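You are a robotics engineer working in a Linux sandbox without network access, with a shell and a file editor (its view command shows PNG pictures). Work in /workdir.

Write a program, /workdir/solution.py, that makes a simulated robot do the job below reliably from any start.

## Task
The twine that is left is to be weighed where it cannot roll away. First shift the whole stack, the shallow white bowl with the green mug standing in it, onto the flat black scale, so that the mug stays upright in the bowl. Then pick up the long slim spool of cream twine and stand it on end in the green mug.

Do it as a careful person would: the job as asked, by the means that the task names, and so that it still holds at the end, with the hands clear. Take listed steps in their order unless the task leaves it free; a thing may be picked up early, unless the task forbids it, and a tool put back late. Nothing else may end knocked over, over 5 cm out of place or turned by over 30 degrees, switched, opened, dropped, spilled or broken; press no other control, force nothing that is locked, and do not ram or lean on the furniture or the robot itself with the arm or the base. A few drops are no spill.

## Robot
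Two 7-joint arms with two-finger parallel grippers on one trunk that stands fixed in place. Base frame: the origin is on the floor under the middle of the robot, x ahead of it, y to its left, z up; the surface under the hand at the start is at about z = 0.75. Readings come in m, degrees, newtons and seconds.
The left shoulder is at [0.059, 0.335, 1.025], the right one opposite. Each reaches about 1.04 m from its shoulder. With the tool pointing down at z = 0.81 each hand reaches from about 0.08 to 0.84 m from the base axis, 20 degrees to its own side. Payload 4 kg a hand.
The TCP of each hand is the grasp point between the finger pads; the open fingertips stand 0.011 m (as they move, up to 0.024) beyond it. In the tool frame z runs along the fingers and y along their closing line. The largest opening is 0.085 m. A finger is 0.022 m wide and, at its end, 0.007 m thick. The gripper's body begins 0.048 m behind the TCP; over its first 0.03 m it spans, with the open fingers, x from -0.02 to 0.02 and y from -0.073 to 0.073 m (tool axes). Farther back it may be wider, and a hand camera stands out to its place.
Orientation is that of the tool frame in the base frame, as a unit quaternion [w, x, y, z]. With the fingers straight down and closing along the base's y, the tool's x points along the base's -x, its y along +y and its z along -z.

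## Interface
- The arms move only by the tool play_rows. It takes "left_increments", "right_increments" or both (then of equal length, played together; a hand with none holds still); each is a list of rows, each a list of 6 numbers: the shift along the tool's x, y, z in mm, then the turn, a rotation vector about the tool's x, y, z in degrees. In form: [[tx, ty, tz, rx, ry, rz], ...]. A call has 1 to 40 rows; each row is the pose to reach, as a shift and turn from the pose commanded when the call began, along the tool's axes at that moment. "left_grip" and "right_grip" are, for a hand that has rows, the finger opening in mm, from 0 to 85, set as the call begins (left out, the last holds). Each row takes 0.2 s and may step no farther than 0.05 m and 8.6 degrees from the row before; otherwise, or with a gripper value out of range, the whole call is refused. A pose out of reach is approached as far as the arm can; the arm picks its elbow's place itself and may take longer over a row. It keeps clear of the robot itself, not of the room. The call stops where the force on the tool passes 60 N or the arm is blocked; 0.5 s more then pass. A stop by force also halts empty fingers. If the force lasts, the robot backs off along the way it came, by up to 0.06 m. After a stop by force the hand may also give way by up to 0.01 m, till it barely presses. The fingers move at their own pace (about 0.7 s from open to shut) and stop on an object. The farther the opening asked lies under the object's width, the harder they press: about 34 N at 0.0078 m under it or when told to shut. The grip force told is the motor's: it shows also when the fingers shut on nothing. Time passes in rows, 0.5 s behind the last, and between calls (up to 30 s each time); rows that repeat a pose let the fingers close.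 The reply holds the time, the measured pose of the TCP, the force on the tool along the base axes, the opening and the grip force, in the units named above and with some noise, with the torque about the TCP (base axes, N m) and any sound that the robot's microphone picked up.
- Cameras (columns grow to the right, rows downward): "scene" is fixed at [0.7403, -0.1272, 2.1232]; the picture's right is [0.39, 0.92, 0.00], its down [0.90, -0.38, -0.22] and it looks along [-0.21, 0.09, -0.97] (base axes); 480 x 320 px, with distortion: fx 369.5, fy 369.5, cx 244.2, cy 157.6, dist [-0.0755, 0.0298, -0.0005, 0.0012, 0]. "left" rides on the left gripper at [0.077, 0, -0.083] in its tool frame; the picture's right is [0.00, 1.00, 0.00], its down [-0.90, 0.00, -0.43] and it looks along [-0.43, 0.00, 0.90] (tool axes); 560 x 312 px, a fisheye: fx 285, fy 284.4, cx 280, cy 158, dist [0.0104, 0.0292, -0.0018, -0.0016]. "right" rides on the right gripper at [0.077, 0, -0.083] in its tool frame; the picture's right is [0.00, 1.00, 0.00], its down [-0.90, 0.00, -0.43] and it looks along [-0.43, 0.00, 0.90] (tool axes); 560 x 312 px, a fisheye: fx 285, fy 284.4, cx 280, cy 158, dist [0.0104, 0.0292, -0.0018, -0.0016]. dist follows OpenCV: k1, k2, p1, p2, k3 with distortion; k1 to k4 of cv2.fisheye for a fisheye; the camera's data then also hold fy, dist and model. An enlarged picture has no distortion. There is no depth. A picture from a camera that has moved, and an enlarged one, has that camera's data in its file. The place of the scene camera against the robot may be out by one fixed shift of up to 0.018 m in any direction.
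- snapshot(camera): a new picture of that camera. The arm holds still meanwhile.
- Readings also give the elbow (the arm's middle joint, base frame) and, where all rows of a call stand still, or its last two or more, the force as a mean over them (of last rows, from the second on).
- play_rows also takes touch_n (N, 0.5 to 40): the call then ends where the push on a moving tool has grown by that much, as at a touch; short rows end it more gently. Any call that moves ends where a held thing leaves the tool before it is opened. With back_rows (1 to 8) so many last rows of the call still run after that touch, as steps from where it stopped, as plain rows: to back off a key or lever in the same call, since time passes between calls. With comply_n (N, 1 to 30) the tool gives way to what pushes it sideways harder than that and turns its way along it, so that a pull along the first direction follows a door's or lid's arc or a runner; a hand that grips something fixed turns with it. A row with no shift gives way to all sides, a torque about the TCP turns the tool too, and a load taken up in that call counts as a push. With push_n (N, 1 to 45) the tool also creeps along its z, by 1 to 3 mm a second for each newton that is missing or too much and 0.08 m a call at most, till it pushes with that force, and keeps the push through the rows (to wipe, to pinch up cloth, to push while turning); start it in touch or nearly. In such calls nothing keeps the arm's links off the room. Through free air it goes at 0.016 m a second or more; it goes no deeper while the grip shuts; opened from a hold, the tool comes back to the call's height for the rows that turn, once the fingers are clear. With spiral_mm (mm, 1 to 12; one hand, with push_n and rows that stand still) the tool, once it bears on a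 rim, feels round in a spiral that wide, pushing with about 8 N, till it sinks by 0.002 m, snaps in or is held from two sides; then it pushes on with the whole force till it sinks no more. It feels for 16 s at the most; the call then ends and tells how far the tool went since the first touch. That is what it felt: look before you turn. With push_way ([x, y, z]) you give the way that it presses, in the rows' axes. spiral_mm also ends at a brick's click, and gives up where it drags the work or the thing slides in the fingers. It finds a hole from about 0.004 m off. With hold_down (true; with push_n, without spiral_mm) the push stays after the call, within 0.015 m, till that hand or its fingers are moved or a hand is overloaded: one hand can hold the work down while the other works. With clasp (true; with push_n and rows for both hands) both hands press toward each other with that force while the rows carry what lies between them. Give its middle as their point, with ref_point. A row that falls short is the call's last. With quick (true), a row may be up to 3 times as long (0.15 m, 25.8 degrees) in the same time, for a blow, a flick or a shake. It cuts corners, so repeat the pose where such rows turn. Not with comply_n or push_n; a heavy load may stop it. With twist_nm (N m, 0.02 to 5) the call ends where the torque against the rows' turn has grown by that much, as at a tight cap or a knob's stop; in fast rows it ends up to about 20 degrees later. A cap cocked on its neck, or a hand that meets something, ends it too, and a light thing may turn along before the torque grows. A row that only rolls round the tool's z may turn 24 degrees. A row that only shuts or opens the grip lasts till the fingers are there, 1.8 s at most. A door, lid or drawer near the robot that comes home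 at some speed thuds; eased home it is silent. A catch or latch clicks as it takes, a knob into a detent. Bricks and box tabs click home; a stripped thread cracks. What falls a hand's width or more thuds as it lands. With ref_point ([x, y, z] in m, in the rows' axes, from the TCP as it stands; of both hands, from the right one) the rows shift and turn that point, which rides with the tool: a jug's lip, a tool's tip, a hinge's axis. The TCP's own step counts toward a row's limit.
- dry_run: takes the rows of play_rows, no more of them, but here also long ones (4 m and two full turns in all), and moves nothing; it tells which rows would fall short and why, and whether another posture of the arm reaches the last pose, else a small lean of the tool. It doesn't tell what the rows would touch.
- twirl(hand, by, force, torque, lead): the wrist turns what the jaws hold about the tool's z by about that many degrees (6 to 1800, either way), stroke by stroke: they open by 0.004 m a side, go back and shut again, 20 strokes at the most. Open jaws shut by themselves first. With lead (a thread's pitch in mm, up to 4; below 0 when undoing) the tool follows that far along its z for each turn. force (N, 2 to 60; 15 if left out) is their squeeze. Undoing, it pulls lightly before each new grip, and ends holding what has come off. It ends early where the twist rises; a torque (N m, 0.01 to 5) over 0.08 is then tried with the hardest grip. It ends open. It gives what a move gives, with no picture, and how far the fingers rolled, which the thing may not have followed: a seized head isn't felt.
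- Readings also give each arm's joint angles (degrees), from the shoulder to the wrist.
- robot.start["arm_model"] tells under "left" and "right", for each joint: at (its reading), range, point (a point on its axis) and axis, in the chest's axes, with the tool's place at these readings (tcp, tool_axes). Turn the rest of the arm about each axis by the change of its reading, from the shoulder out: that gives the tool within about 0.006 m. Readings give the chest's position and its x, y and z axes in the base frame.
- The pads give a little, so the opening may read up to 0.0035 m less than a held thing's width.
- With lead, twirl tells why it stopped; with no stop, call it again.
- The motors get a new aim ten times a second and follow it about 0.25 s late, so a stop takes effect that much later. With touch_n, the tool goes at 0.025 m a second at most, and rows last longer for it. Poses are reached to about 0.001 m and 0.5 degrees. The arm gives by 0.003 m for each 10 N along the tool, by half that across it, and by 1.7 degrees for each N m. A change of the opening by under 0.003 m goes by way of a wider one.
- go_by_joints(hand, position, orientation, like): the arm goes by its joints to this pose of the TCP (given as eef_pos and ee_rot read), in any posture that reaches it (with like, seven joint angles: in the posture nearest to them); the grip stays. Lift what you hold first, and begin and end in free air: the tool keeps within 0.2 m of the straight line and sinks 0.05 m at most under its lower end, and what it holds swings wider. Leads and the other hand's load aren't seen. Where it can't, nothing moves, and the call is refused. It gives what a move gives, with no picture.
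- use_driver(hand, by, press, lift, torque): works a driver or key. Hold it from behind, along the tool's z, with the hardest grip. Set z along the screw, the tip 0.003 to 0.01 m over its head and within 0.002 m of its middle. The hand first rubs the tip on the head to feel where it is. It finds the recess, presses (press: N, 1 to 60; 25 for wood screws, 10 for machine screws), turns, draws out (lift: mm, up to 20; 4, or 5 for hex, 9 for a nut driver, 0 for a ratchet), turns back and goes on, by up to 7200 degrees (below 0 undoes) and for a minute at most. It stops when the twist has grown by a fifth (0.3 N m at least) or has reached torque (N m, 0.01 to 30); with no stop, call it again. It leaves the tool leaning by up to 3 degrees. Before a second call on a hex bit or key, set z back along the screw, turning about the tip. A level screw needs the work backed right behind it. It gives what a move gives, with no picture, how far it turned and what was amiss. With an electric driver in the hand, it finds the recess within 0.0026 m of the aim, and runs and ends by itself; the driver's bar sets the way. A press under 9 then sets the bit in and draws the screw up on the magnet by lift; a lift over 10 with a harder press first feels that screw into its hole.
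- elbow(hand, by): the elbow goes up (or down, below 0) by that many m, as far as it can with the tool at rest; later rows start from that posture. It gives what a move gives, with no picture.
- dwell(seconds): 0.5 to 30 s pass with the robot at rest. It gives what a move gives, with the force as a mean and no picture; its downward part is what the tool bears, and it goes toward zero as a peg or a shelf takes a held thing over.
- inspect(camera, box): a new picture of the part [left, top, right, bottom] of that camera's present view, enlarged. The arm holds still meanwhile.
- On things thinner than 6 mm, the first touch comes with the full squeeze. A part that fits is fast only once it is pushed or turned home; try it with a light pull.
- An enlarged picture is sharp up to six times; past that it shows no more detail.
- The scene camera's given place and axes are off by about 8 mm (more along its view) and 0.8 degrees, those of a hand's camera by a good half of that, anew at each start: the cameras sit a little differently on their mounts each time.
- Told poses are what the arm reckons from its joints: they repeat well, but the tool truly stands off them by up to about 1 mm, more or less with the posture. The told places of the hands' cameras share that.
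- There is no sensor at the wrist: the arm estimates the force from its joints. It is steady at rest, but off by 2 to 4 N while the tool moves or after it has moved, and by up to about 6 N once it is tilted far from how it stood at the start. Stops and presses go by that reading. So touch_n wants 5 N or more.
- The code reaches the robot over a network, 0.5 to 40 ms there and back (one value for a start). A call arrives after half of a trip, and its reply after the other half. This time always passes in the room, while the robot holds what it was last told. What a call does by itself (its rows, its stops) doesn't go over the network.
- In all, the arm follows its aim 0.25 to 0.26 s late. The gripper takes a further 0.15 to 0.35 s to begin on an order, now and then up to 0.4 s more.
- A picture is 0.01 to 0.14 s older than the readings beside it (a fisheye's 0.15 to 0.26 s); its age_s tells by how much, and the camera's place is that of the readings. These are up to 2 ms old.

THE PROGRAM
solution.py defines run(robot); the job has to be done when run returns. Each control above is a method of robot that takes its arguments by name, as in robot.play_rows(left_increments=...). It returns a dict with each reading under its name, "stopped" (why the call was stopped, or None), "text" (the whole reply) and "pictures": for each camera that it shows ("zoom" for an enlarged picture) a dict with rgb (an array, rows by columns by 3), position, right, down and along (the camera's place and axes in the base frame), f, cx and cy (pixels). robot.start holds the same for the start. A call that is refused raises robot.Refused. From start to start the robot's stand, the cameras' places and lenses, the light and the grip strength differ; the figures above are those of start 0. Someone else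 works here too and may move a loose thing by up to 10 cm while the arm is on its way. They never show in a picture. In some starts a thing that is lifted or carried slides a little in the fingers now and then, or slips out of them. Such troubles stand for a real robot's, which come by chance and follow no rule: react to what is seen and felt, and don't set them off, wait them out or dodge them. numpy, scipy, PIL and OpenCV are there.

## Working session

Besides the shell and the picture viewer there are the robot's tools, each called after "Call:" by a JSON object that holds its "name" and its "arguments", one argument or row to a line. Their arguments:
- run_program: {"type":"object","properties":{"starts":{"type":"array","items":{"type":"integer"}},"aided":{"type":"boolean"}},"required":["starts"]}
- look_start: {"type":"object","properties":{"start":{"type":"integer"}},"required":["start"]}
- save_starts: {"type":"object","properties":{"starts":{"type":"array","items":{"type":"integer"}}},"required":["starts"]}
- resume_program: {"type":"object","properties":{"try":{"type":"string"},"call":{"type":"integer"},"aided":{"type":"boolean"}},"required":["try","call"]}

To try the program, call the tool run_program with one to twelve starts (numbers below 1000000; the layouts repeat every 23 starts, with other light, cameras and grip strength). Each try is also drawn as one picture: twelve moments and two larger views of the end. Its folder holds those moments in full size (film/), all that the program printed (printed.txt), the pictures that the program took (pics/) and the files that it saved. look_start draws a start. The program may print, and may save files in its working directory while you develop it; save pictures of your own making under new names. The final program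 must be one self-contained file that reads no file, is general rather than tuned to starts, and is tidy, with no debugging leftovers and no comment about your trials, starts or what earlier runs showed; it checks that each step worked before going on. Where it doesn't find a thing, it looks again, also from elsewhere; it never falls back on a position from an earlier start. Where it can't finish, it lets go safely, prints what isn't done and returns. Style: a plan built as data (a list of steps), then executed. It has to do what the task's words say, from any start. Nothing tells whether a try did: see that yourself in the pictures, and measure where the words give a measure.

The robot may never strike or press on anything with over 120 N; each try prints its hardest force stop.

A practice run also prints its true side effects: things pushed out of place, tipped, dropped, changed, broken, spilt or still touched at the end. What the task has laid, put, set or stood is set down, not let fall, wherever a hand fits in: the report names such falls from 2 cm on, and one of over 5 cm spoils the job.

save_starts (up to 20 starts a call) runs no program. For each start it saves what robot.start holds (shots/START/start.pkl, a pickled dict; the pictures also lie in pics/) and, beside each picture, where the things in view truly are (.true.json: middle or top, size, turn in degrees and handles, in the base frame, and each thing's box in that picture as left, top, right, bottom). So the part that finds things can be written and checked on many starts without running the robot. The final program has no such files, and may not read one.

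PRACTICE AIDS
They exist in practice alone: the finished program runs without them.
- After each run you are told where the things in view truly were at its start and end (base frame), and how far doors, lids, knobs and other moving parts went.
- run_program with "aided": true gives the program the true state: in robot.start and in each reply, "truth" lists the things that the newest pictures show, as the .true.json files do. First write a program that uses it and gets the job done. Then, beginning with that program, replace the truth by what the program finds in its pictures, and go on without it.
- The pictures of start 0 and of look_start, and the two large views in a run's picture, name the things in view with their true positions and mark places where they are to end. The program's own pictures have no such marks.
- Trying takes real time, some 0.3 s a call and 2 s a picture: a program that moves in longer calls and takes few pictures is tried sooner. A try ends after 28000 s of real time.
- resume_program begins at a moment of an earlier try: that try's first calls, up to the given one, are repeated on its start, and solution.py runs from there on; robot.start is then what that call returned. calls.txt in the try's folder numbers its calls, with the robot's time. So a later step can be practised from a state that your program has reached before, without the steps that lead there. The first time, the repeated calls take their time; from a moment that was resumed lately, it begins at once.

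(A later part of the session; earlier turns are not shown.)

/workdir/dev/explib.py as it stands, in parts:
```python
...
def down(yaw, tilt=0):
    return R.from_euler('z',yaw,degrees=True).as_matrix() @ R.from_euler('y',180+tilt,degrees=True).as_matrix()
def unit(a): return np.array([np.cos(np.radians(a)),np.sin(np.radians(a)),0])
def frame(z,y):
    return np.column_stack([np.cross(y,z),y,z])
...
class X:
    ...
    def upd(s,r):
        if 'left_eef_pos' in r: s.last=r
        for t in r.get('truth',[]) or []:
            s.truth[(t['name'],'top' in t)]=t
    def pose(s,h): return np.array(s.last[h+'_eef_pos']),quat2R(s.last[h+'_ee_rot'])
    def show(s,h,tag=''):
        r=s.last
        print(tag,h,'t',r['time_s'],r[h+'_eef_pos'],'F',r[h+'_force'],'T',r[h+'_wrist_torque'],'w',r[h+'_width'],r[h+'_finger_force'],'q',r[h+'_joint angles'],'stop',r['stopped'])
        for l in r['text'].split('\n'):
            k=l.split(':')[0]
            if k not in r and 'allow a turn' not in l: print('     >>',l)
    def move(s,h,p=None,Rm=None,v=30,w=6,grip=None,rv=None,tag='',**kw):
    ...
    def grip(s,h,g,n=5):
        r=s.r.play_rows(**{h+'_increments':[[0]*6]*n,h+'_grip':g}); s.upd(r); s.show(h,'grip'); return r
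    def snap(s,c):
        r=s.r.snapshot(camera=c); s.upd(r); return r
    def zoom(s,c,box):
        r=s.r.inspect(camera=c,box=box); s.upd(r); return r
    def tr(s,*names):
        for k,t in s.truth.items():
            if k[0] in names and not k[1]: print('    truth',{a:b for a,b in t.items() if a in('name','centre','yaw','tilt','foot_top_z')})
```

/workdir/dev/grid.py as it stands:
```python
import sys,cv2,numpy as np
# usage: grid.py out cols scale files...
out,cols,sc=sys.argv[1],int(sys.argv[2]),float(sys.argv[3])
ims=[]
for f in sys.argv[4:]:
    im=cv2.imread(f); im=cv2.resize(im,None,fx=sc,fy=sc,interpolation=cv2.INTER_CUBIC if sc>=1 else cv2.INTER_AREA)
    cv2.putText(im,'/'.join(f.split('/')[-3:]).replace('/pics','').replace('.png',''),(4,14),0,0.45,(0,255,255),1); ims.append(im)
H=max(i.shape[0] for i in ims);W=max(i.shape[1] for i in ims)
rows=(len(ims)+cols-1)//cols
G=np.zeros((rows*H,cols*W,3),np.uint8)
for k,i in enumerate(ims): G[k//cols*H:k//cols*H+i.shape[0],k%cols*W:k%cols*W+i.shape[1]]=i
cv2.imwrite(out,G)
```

View /workdir/dev/g.png

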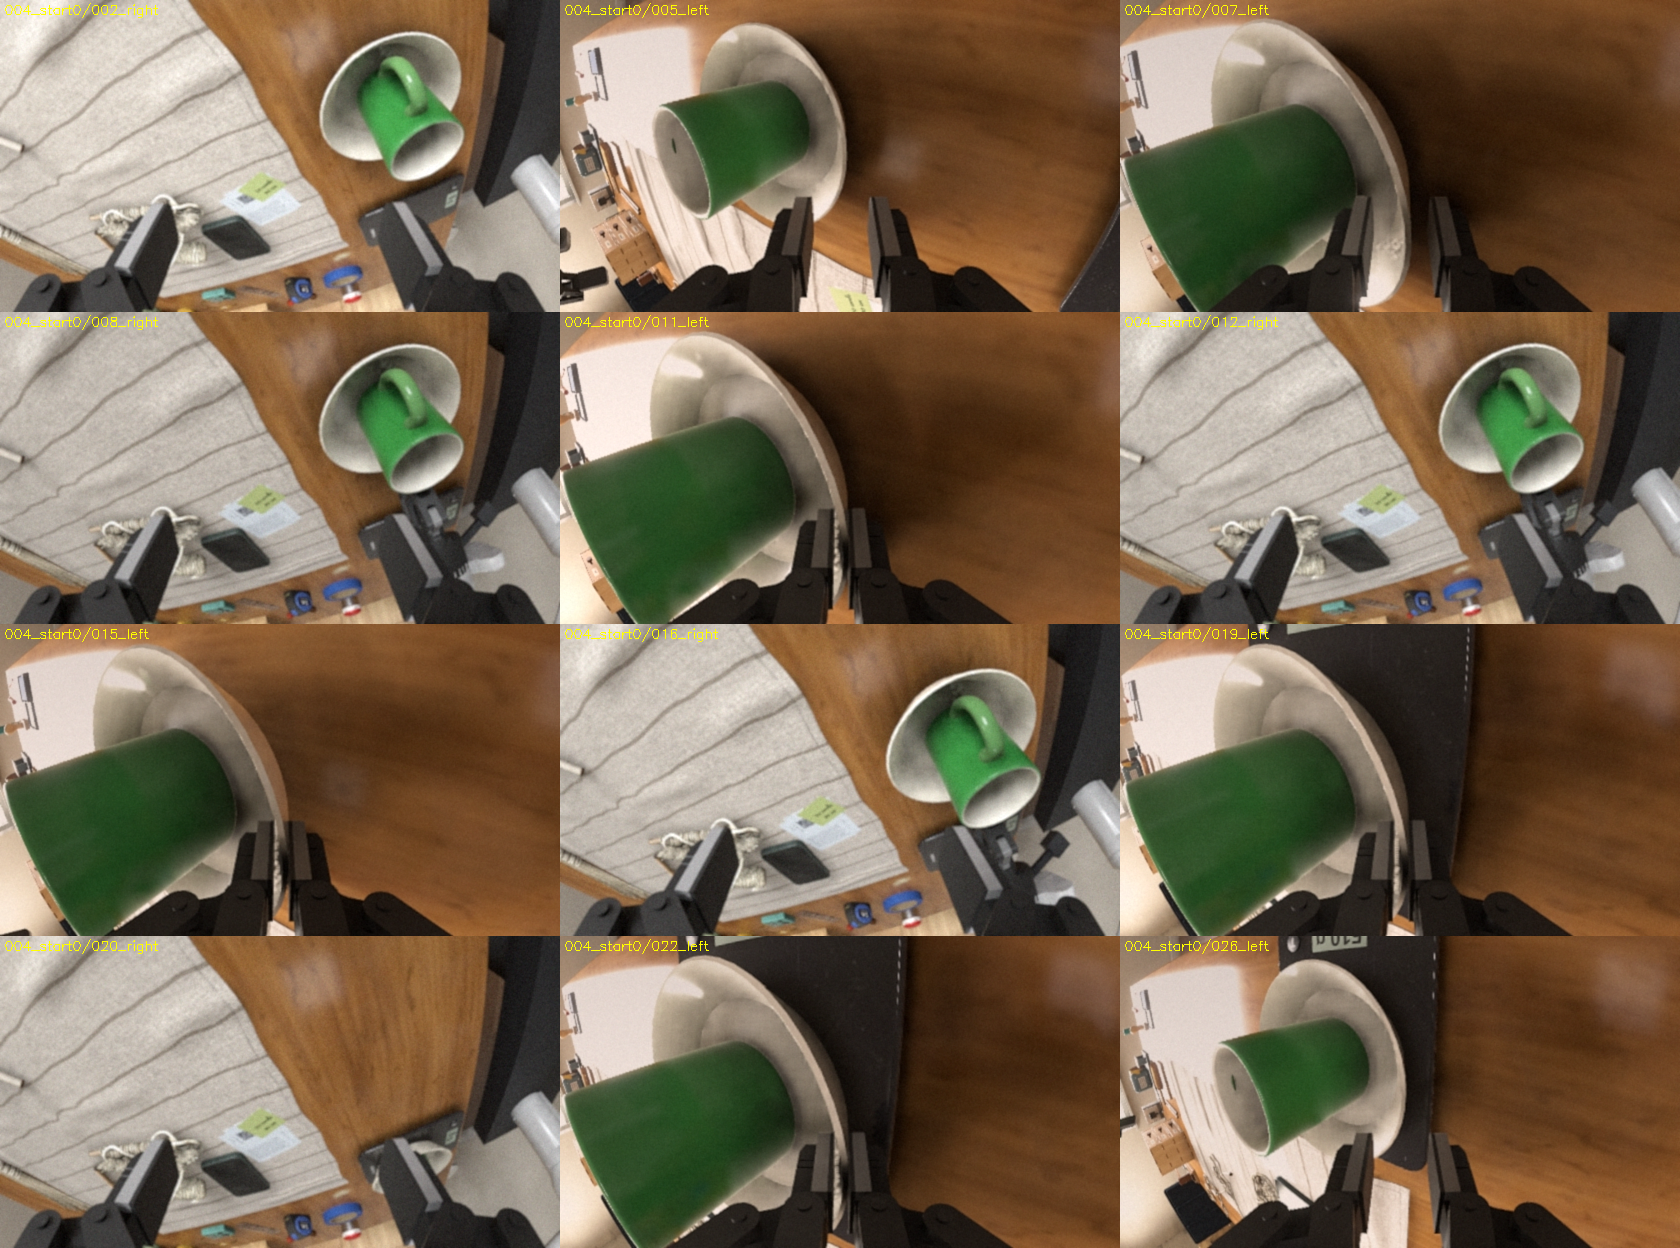

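```bash
cd /workdir; cat > dev/e2.py <<'E'
def run(robot):
    x=X(robot)
    c=np.array([0.836,0.03,0.77]); a=unit(-34); m=np.array([0.418,0.229,0.78])
    x.move('right',[0.55,-0.35,1.05],down(0))
    x.move('left',[0.45,0.33,1.02])
    x.move('left',[0.62,0.15,1.02],down(-34))
    x.move('left',rv=np.array([0,0,-180.]),w=8)
    x.snap('left')
    t=np.radians(50)
    z=a*np.sin(t)-K*np.cos(t); xx=a*np.cos(t)+K*np.sin(t)
    Rg=frame(z,np.cross(z,xx)); g=c-a*0.052+K*0.005
    x.move('left',g-z*0.12,Rg,grip=62)
    x.snap('left')
    x.move('left',g,Rg,v=8,touch_n=6)
    x.snap('left')
    x.zoom('scene',[235,205,325,285])
    x.grip('left',0)
    x.snap('left'); x.tr('twine spool')
    x.move('left',g+K*0.04,Rg,v=8)
    x.snap('left'); x.zoom('scene',[235,205,325,285]);x.tr('twine spool')
    x.move('left',g+K*0.15,Rg,v=15)
    x.snap('left'); x.zoom('scene',[235,205,325,285]);x.tr('twine spool')
    n=np.cross(K,a)
    Rv=R.from_rotvec(n*np.pi/2).as_matrix()@Rg
    x.move('left',[0.62,0.1,1.06],Rv,v=20)
    x.snap('left'); x.snap('scene'); x.snap('right');x.tr('twine spool')
    x.move('left',[m[0],m[1],1.04],Rv,v=20)
    x.snap('left'); x.snap('scene');x.tr('twine spool')
E
cat dev/explib.py dev/e2.py > solution.py
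```

```text
(no output)
```

Call:
{"name": "resume_program", "arguments": {
  "try": "004_start0",
  "call": 22,
  "aided": true
}}

```text
start 0: the program ran to its end; ended at 78 s after 25 calls; force stops 0; side effects: twine spool is still touched; plaited cord is still touched; picture: runs/005_start0/film.png
truly, at the start (base frame, m): bead dish middle [0.42, -0.1, 0.767], turned -90.0 degrees; cord scale pan top [0.418, 0.23, 0.768], turned -90.0 degrees; twine spool middle [0.836, 0.03, 0.77], turned 56.0 degrees; mug top [0.42, -0.1, 0.762], turned -90.0 degrees; mug middle [0.42, -0.118, 0.802], turned -90.0 degrees; cord scale middle [0.4, 0.23, 0.759], turned -90.0 degrees; cord scale tare button middle [0.314, 0.175, 0.769], slid to -0.0 (shut 0.0, open 0.002); green note middle [0.611, -0.021, 0.752], its own corners [[0.626, 0.011, 0.752], [0.579, -0.007, 0.752], [0.597, -0.054, 0.752], [0.644, -0.036, 0.752]], 100% lying open; knot guide leaflet middle [0.622, 0.01, 0.751], its own corners [[0.654, 0.066, 0.751], [0.58, 0.059, 0.752], [0.591, -0.045, 0.751], [0.664, -0.038, 0.751]], 100% lying open; lesson leaflet middle [0.634, 0.018, 0.752], its own corners [[0.662, 0.075, 0.752], [0.589, 0.064, 0.752], [0.606, -0.04, 0.752], [0.679, -0.028, 0.752]], 100% lying open
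truly, at the end (base frame, m): bead dish middle [0.418, 0.229, 0.785], turned -90.0 degrees; cord scale pan top [0.418, 0.23, 0.768], turned -90.0 degrees; twine spool middle [0.415, 0.229, 0.987], turned -45.0 degrees; mug top [0.418, 0.229, 0.78], turned -90.0 degrees; plaited cord middle [0.427, 0.217, 0.916]; mug middle [0.418, 0.211, 0.82], turned -90.0 degrees; cord scale middle [0.4, 0.23, 0.759], turned -90.0 degrees; cord scale tare button middle [0.314, 0.175, 0.769], slid to -0.0 (shut 0.0, open 0.002); knot guide leaflet middle [0.622, 0.01, 0.751], its own corners [[0.654, 0.066, 0.751], [0.58, 0.059, 0.752], [0.591, -0.045, 0.751], [0.664, -0.038, 0.751]], 100% lying open; lesson leaflet middle [0.634, 0.018, 0.752], its own corners [[0.662, 0.075, 0.752], [0.589, 0.064, 0.752], [0.606, -0.04, 0.752], [0.679, -0.028, 0.752]], 100% lying open; striped table runner middle [0.845, -0.21, 0.751], its own corners [[0.549, 0.29, 0.752], [0.549, -0.711, 0.751], [1.068, -0.709, 0.751], [1.088, 0.288, 0.751]], 100% lying open; masking tape middle [0.61, 0.49, 0.762], turned -90.0 degrees; green note middle [0.611, -0.021, 0.752], its own corners [[0.626, 0.011, 0.752], [0.579, -0.007, 0.752], [0.597, -0.054, 0.752], [0.644, -0.036, 0.752]], 100% lying open; mobile phone middle [0.715, 0.091, 0.756], turned -96.0 degrees; pale dowel middle [0.873, -0.351, 0.757], turned -151.0 degrees; tape measure middle [0.72, 0.41, 0.783], turned -60.0 degrees
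truly, parts that move: cord scale tare button slides from 0 (shut) to 2 (open) mm: -0 at the start, -0 to -0 on the way, -0 at the end; dial turns from 0 (shut) to 355 (open) degrees: 0 at the start, 0 to 0 on the way, 0 at the end; row counter reset key slides from 0 (shut) to 2 (open) mm: -0 at the start, -0 to -0 on the way, -0 at the end; phone side button slides from 0 (shut) to 1 (open) mm: -0 at the start, -0 to -0 on the way, -0 at the end
 right t 35.9 [0.5501, -0.3499, 1.0507] F [0.6, 0.2, -0.9] T [-0.14, 0.06, -0.11] w 0.0853 0.1 q [-37.8, 53.2, -93.3, 71.6, 55.5, 103.5, 141.2] stop None
 left t 38.0 [0.4504, 0.3298, 1.0196] F [-0.1, 0.5, -0.9] T [-0.37, 0.1, -0.26] w 0.0241 0.0 q [-68.3, 53.3, -92.2, 95.1, 23.3, 74.5, 157.4] stop None
 left t 41.2 [0.6202, 0.1507, 1.0197] F [0.6, -0.1, -1.8] T [-0.09, 0.17, -0.01] w 0.0241 0.0 q [-4.3, 54.0, -69.0, 50.5, 49.6, 98.6, 171.5] stop None
 left t 48.5 [0.6206, 0.1505, 1.0202] F [-0.1, -0.1, -0.8] T [-0.11, 0.06, -0.04] w 0.0241 0.1 q [3.6, 44.8, -36.0, 50.9, 24.2, 90.1, 3.4] stop None
 left t 51.7 [0.7168, 0.1116, 0.8525] F [-0.9, 0.2, -1.3] T [-0.34, 0.11, 0.11] w 0.0619 0.1 q [1.0, 47.1, -15.1, 101.8, 33.8, -16.3, -9.5] stop None
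 left t 57.9 [0.7931, 0.0589, 0.7749] F [-1.1, 0.3, -0.5] T [-0.2, 0.22, 0.04] w 0.0619 0.1 q [5.3, 62.8, -16.1, 82.0, 34.4, -11.5, -9.2] stop None
grip left t 64.2 [0.7923, 0.0588, 0.7748] F [-0.1, -0.8, -1.7] T [-0.19, 0.28, -0.07] w 0.0394 34.2 q [5.6, 62.8, -15.5, 82.4, 33.9, -12.5, -9.1] stop None
    truth {'name': 'twine spool', 'centre': [0.836, 0.028, 0.772], 'yaw': -124.0, 'tilt': 90, 'foot_top_z': [0.75, 0.794]}
 left t 66.3 [0.7934, 0.0589, 0.8149] F [-0.9, 0.5, -0.8] T [-0.18, 0.24, -0.13] w 0.0394 33.7 q [3.7, 59.0, -19.0, 82.8, 35.2, -8.0, -9.5] stop None
    truth {'name': 'twine spool', 'centre': [0.836, 0.028, 0.813], 'yaw': -124.0, 'tilt': 90, 'foot_top_z': [0.791, 0.835]}
 left t 69.3 [0.7933, 0.0588, 0.9247] F [-0.5, 0.9, -2.5] T [-0.3, 0.22, -0.25] w 0.0394 33.3 q [-2.0, 50.8, -30.9, 79.9, 35.8, 7.6, -7.9] stop None
    truth {'name': 'twine spool', 'centre': [0.837, 0.028, 0.922], 'yaw': -121.0, 'tilt': 91, 'foot_top_z': [0.899, 0.944]}
 left t 72.9 [0.6981, 0.0807, 0.9979] F [-0.5, -0.1, -1.3] T [-0.02, 0.1, -0.07] w 0.0394 33.6 q [20.0, 65.6, -28.2, 6.0, 27.0, 107.7, 10.8] stop None
    truth {'name': 'twine spool', 'centre': [0.725, 0.061, 0.956], 'yaw': -47.0, 'tilt': 139, 'foot_top_z': [0.885, 1.028]}
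 left t 78.2 [0.4183, 0.2293, 1.0403] F [1.9, -1.1, -2.0] T [0.33, 0.14, 0.07] w 0.0394 33.9 q [8.5, 41.2, -27.4, 65.3, 18.0, 117.6, 0.1] stop None
    truth {'name': 'twine spool', 'centre': [0.415, 0.229, 0.987], 'yaw': -45.0, 'tilt': 180, 'foot_top_z': [0.912, 1.063]}
```

```bash
cd /workdir; P=runs/005_start0/pics; python3 dev/grid.py dev/g.png 3 1 $(ls $P/*.png | tail -15)
```

```text
(no output)
```

View /workdir/dev/g.png

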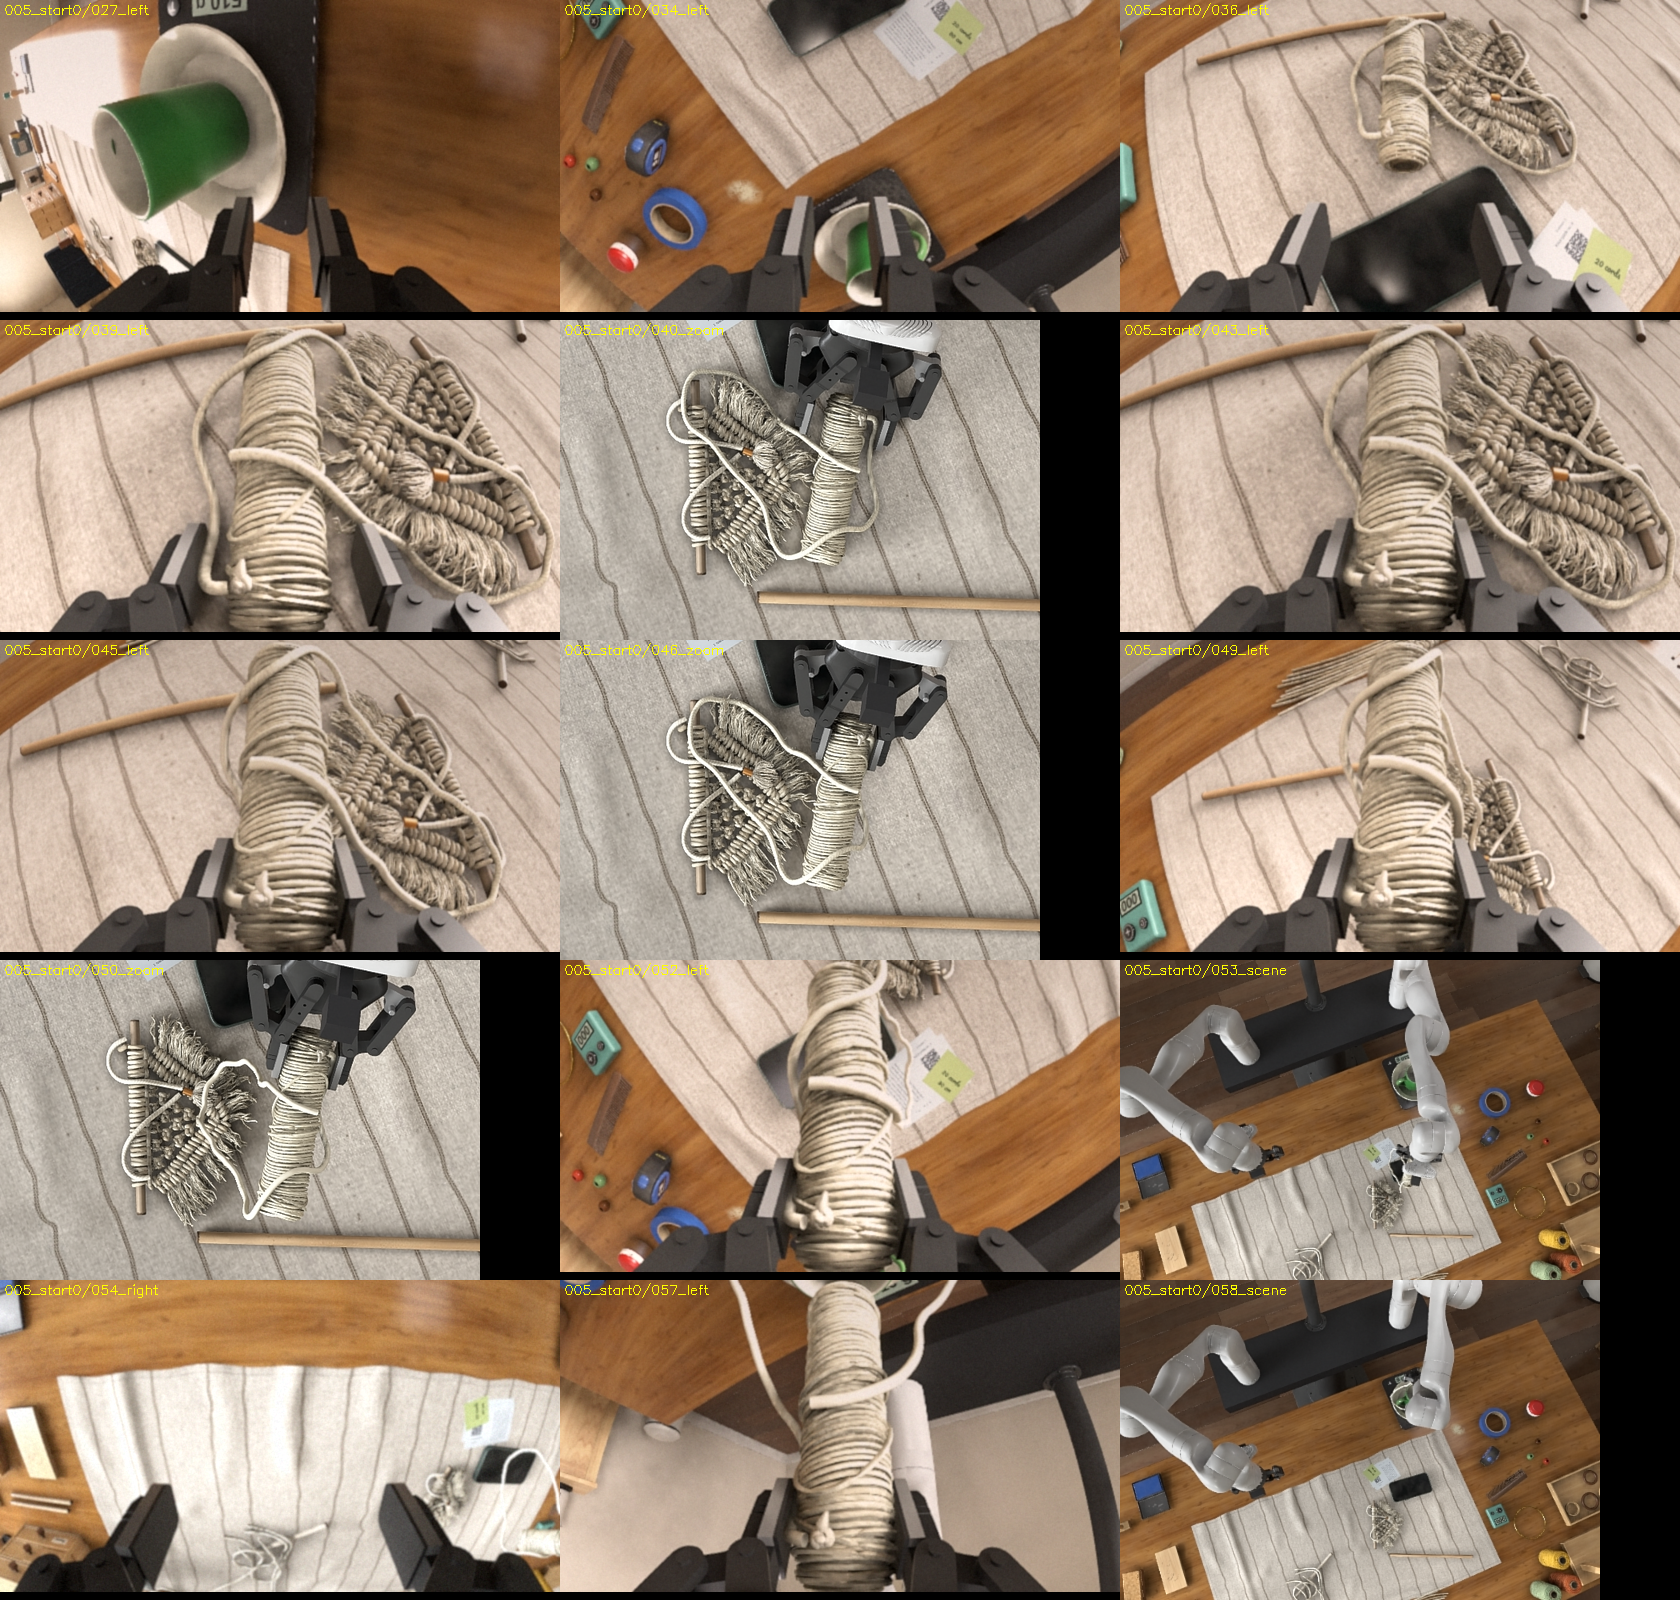

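View /workdir/runs/005_start0/film.png

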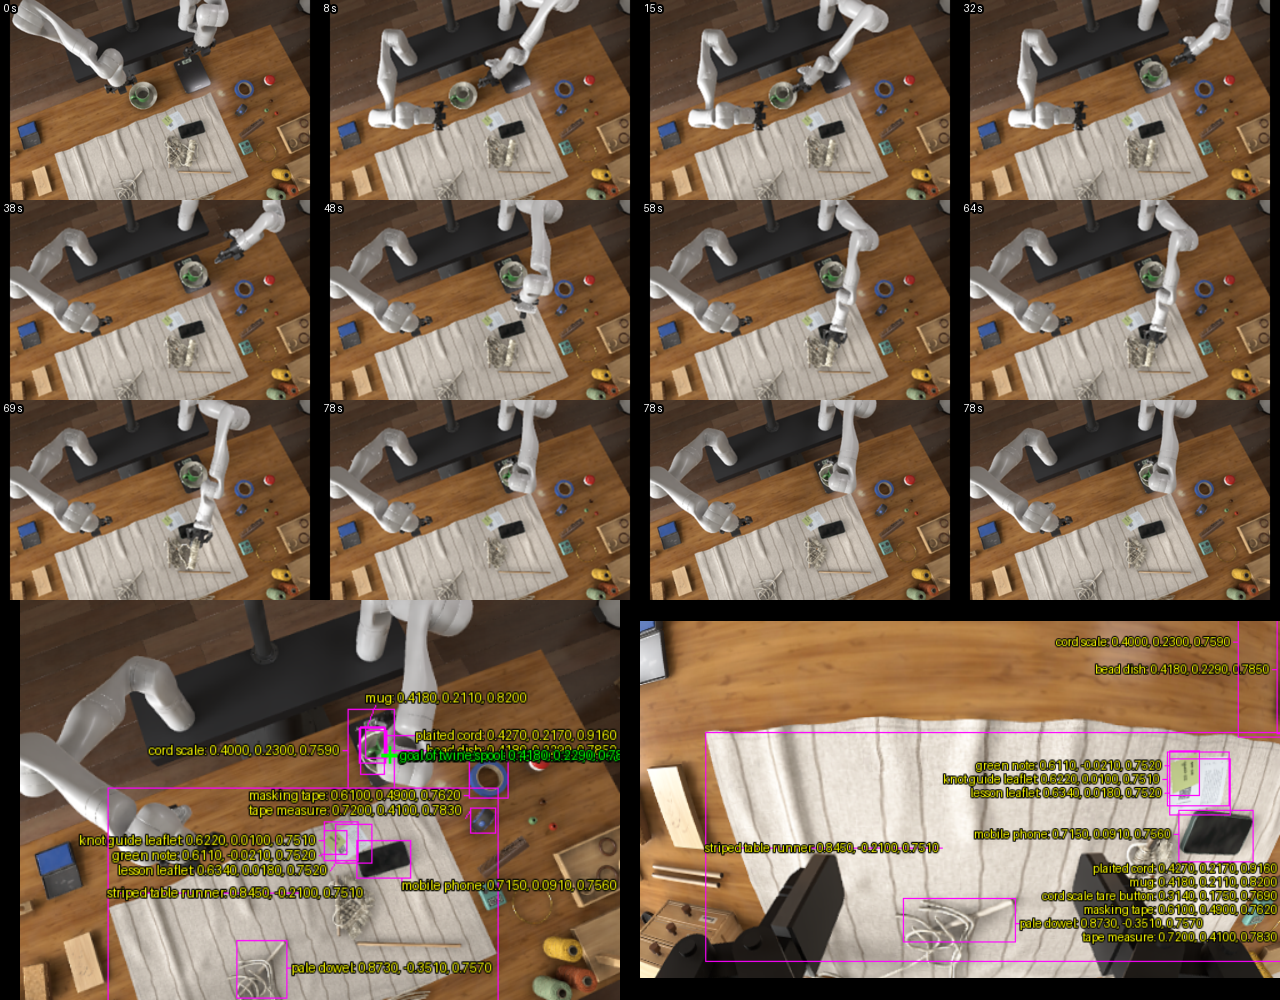

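```bash
cd /workdir; tail -3 runs/005_start0/calls.txt; cat > dev/e3.py <<'E'
def run(robot):
    x=X(robot)
    m=np.array([0.418,0.229,0.78])
    t=np.radians(90); a=unit(90)
    z=a*np.sin(t)-K*np.cos(t); xx=a*np.cos(t)+K*np.sin(t)
    Rr=frame(z,np.cross(z,xx))
    q=R.from_matrix(Rr).as_quat()
    r=robot.go_by_joints(hand='right',position=[0.45,-0.06,0.98],orientation=[q[3],q[0],q[1],q[2]]); x.upd(r); x.show('right')
    x.snap('right')
    Rv=x.pose('left')[1]
    g=np.array([m[0]+0.003,m[1],1.04])
    x.move('left',g+K*0.08,Rv,v=20)
    x.snap('right');x.tr('twine spool')
    x.move('left',g-K*0.03,Rv,v=20)
    x.snap('right');x.snap('left');x.tr('twine spool')
    x.move('left',g-K*0.08,Rv,v=10,touch_n=5)
    x.snap('right');x.snap('left');x.tr('twine spool')
    x.move('left',g-K*0.14,Rv,v=5,touch_n=5)
    x.snap('right');x.snap('left');x.tr('twine spool','mug')
    x.grip('left',70)
    x.snap('right');x.snap('left');x.tr('twine spool')
    p,_=x.pose('left')
    x.move('left',p-Rv[:,2]*0.1,Rv,v=10)
    x.snap('right');x.snap('left');x.tr('twine spool')
    x.zoom('right',[200,60,360,220])
E
cat dev/explib.py dev/e3.py > solution.py
```

```text
45 78.2 s play_rows
46 78.3 s snapshot
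47 78.3 s snapshot
```

Call:
{"name": "resume_program", "arguments": {
  "try": "005_start0",
  "call": 47,
  "aided": true
}}

```text
start 0: the program ran to its end; ended at 99 s after 20 calls; force stops 0; side effects: none; picture: runs/006_start0/film.png
truly, at the start (base frame, m): bead dish middle [0.42, -0.1, 0.767], turned -90.0 degrees; cord scale pan top [0.418, 0.23, 0.768], turned -90.0 degrees; twine spool middle [0.836, 0.03, 0.77], turned 56.0 degrees; mug top [0.42, -0.1, 0.762], turned -90.0 degrees; mug middle [0.42, -0.118, 0.802], turned -90.0 degrees; cord scale middle [0.4, 0.23, 0.759], turned -90.0 degrees; cord scale tare button middle [0.314, 0.175, 0.769], slid to -0.0 (shut 0.0, open 0.002); green note middle [0.611, -0.021, 0.752], its own corners [[0.626, 0.011, 0.752], [0.579, -0.007, 0.752], [0.597, -0.054, 0.752], [0.644, -0.036, 0.752]], 100% lying open; knot guide leaflet middle [0.622, 0.01, 0.751], its own corners [[0.654, 0.066, 0.751], [0.58, 0.059, 0.752], [0.591, -0.045, 0.751], [0.664, -0.038, 0.751]], 100% lying open; lesson leaflet middle [0.634, 0.018, 0.752], its own corners [[0.662, 0.075, 0.752], [0.589, 0.064, 0.752], [0.606, -0.04, 0.752], [0.679, -0.028, 0.752]], 100% lying open
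truly, at the end (base frame, m): bead dish middle [0.418, 0.229, 0.785], turned -90.0 degrees; twine spool middle [0.415, 0.228, 0.856], turned -38.0 degrees; plaited cord middle [0.433, 0.222, 0.84]; mug middle [0.418, 0.211, 0.82], turned -90.0 degrees; cord scale middle [0.4, 0.23, 0.759], turned -90.0 degrees; cord scale tare button middle [0.314, 0.175, 0.769], slid to -0.0 (shut 0.0, open 0.002); green note middle [0.611, -0.021, 0.752], its own corners [[0.626, 0.011, 0.752], [0.579, -0.007, 0.752], [0.597, -0.054, 0.752], [0.644, -0.036, 0.752]], 100% lying open; knot guide leaflet middle [0.622, 0.01, 0.751], its own corners [[0.654, 0.066, 0.751], [0.58, 0.059, 0.752], [0.591, -0.045, 0.751], [0.664, -0.038, 0.751]], 100% lying open; lesson leaflet middle [0.634, 0.018, 0.752], its own corners [[0.662, 0.075, 0.752], [0.589, 0.064, 0.752], [0.606, -0.04, 0.752], [0.679, -0.028, 0.752]], 100% lying open; mobile phone middle [0.715, 0.091, 0.756], turned -96.0 degrees; hanger cord middle [0.75, -0.071, 0.764]; tape measure middle [0.72, 0.41, 0.783], turned -60.0 degrees; masking tape middle [0.61, 0.49, 0.762], turned -90.0 degrees; tassel middle [0.793, -0.023, 0.764], turned -90.0 degrees; fringed wall hanging middle [0.8, -0.049, 0.76], turned -90.0 degrees; hanger cord middle [0.809, -0.086, 0.766]
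truly, parts that move: cord scale tare button slides from 0 (shut) to 2 (open) mm: -0 at the start, -0 to -0 on the way, -0 at the end; dial turns from 0 (shut) to 355 (open) degrees: 0 at the start, 0 to 0 on the way, 0 at the end
 right t 83.7 [0.4503, -0.0601, 0.9799] F [-1.1, 2.2, 0.4] T [-0.28, -0.19, -0.1] w 0.0853 0.0 q [-47.4, 83.0, -70.8, 115.3, -37.6, 30.5, 133.6] stop None
 left t 85.3 [0.4184, 0.2288, 1.0637] F [1.2, -1.2, -2.4] T [0.2, 0.2, -0.07] w 0.0394 33.7 q [33.2, 38.1, 22.7, 63.9, 1.4, 117.5, 23.8] stop None
    truth {'name': 'twine spool', 'centre': [0.416, 0.229, 1.01], 'yaw': -45.0, 'tilt': 179, 'foot_top_z': [0.935, 1.086]}
 left t 86.9 [0.4212, 0.2289, 1.0091] F [1.2, -1.3, -1.2] T [0.17, 0.14, 0.12] w 0.0394 33.8 q [32.8, 40.6, 21.6, 69.5, 0.2, 109.7, 22.7] stop None
    truth {'name': 'twine spool', 'centre': [0.418, 0.229, 0.956], 'yaw': -45.0, 'tilt': 180, 'foot_top_z': [0.88, 1.032]}
 left t 89.6 [0.4214, 0.2295, 0.9607] F [0.9, -1.1, -2.4] T [0.26, 0.19, 0.16] w 0.0394 34.1 q [32.6, 43.3, 20.8, 73.9, -0.6, 102.8, 21.8] stop None
    truth {'name': 'twine spool', 'centre': [0.418, 0.229, 0.907], 'yaw': -45.0, 'tilt': 180, 'foot_top_z': [0.832, 0.983]}
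 left t 93.4 [0.4206, 0.2296, 0.9086] F [2.3, -0.1, 1.2] T [0.16, 0.1, 0.0] w 0.0391 33.5 q [33.2, 47.0, 21.2, 77.4, -1.9, 95.9, 21.5] stop stopped in row 16 (left hand): the force on the tool changed by as much as was asked; the commanded pose now lies on the row's line, as far along as the tool got
    truth {'name': 'twine spool', 'centre': [0.418, 0.229, 0.856], 'yaw': -46.0, 'tilt': 180, 'foot_top_z': [0.78, 0.931]}
    truth {'name': 'mug', 'centre': [0.418, 0.211, 0.82], 'yaw': -90.0, 'tilt': 0, 'foot_top_z': [0.773, 0.868]}
grip left t 95.4 [0.4206, 0.2296, 0.9087] F [2.1, -0.9, 0.2] T [0.17, 0.11, 0.14] w 0.0704 0.0 q [33.3, 47.0, 21.2, 77.4, -1.9, 95.9, 21.4] stop None
    truth {'name': 'twine spool', 'centre': [0.415, 0.228, 0.856], 'yaw': -38.0, 'tilt': 180, 'foot_top_z': [0.78, 0.931]}
 left t 98.9 [0.4747, 0.1933, 0.9853] F [1.1, -0.1, -2.8] T [0.08, 0.26, 0.04] w 0.0704 0.0 q [31.3, 51.0, 20.7, 53.2, -2.3, 116.0, 21.4] stop None
    truth {'name': 'twine spool', 'centre': [0.415, 0.228, 0.856], 'yaw': -38.0, 'tilt': 180, 'foot_top_z': [0.78, 0.931]}
```

```bash
cd /workdir; P=runs/006_start0/pics; python3 dev/grid.py dev/g.png 3 1 $(ls $P/*.png | tail -13)
```

```text
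(no output)
```

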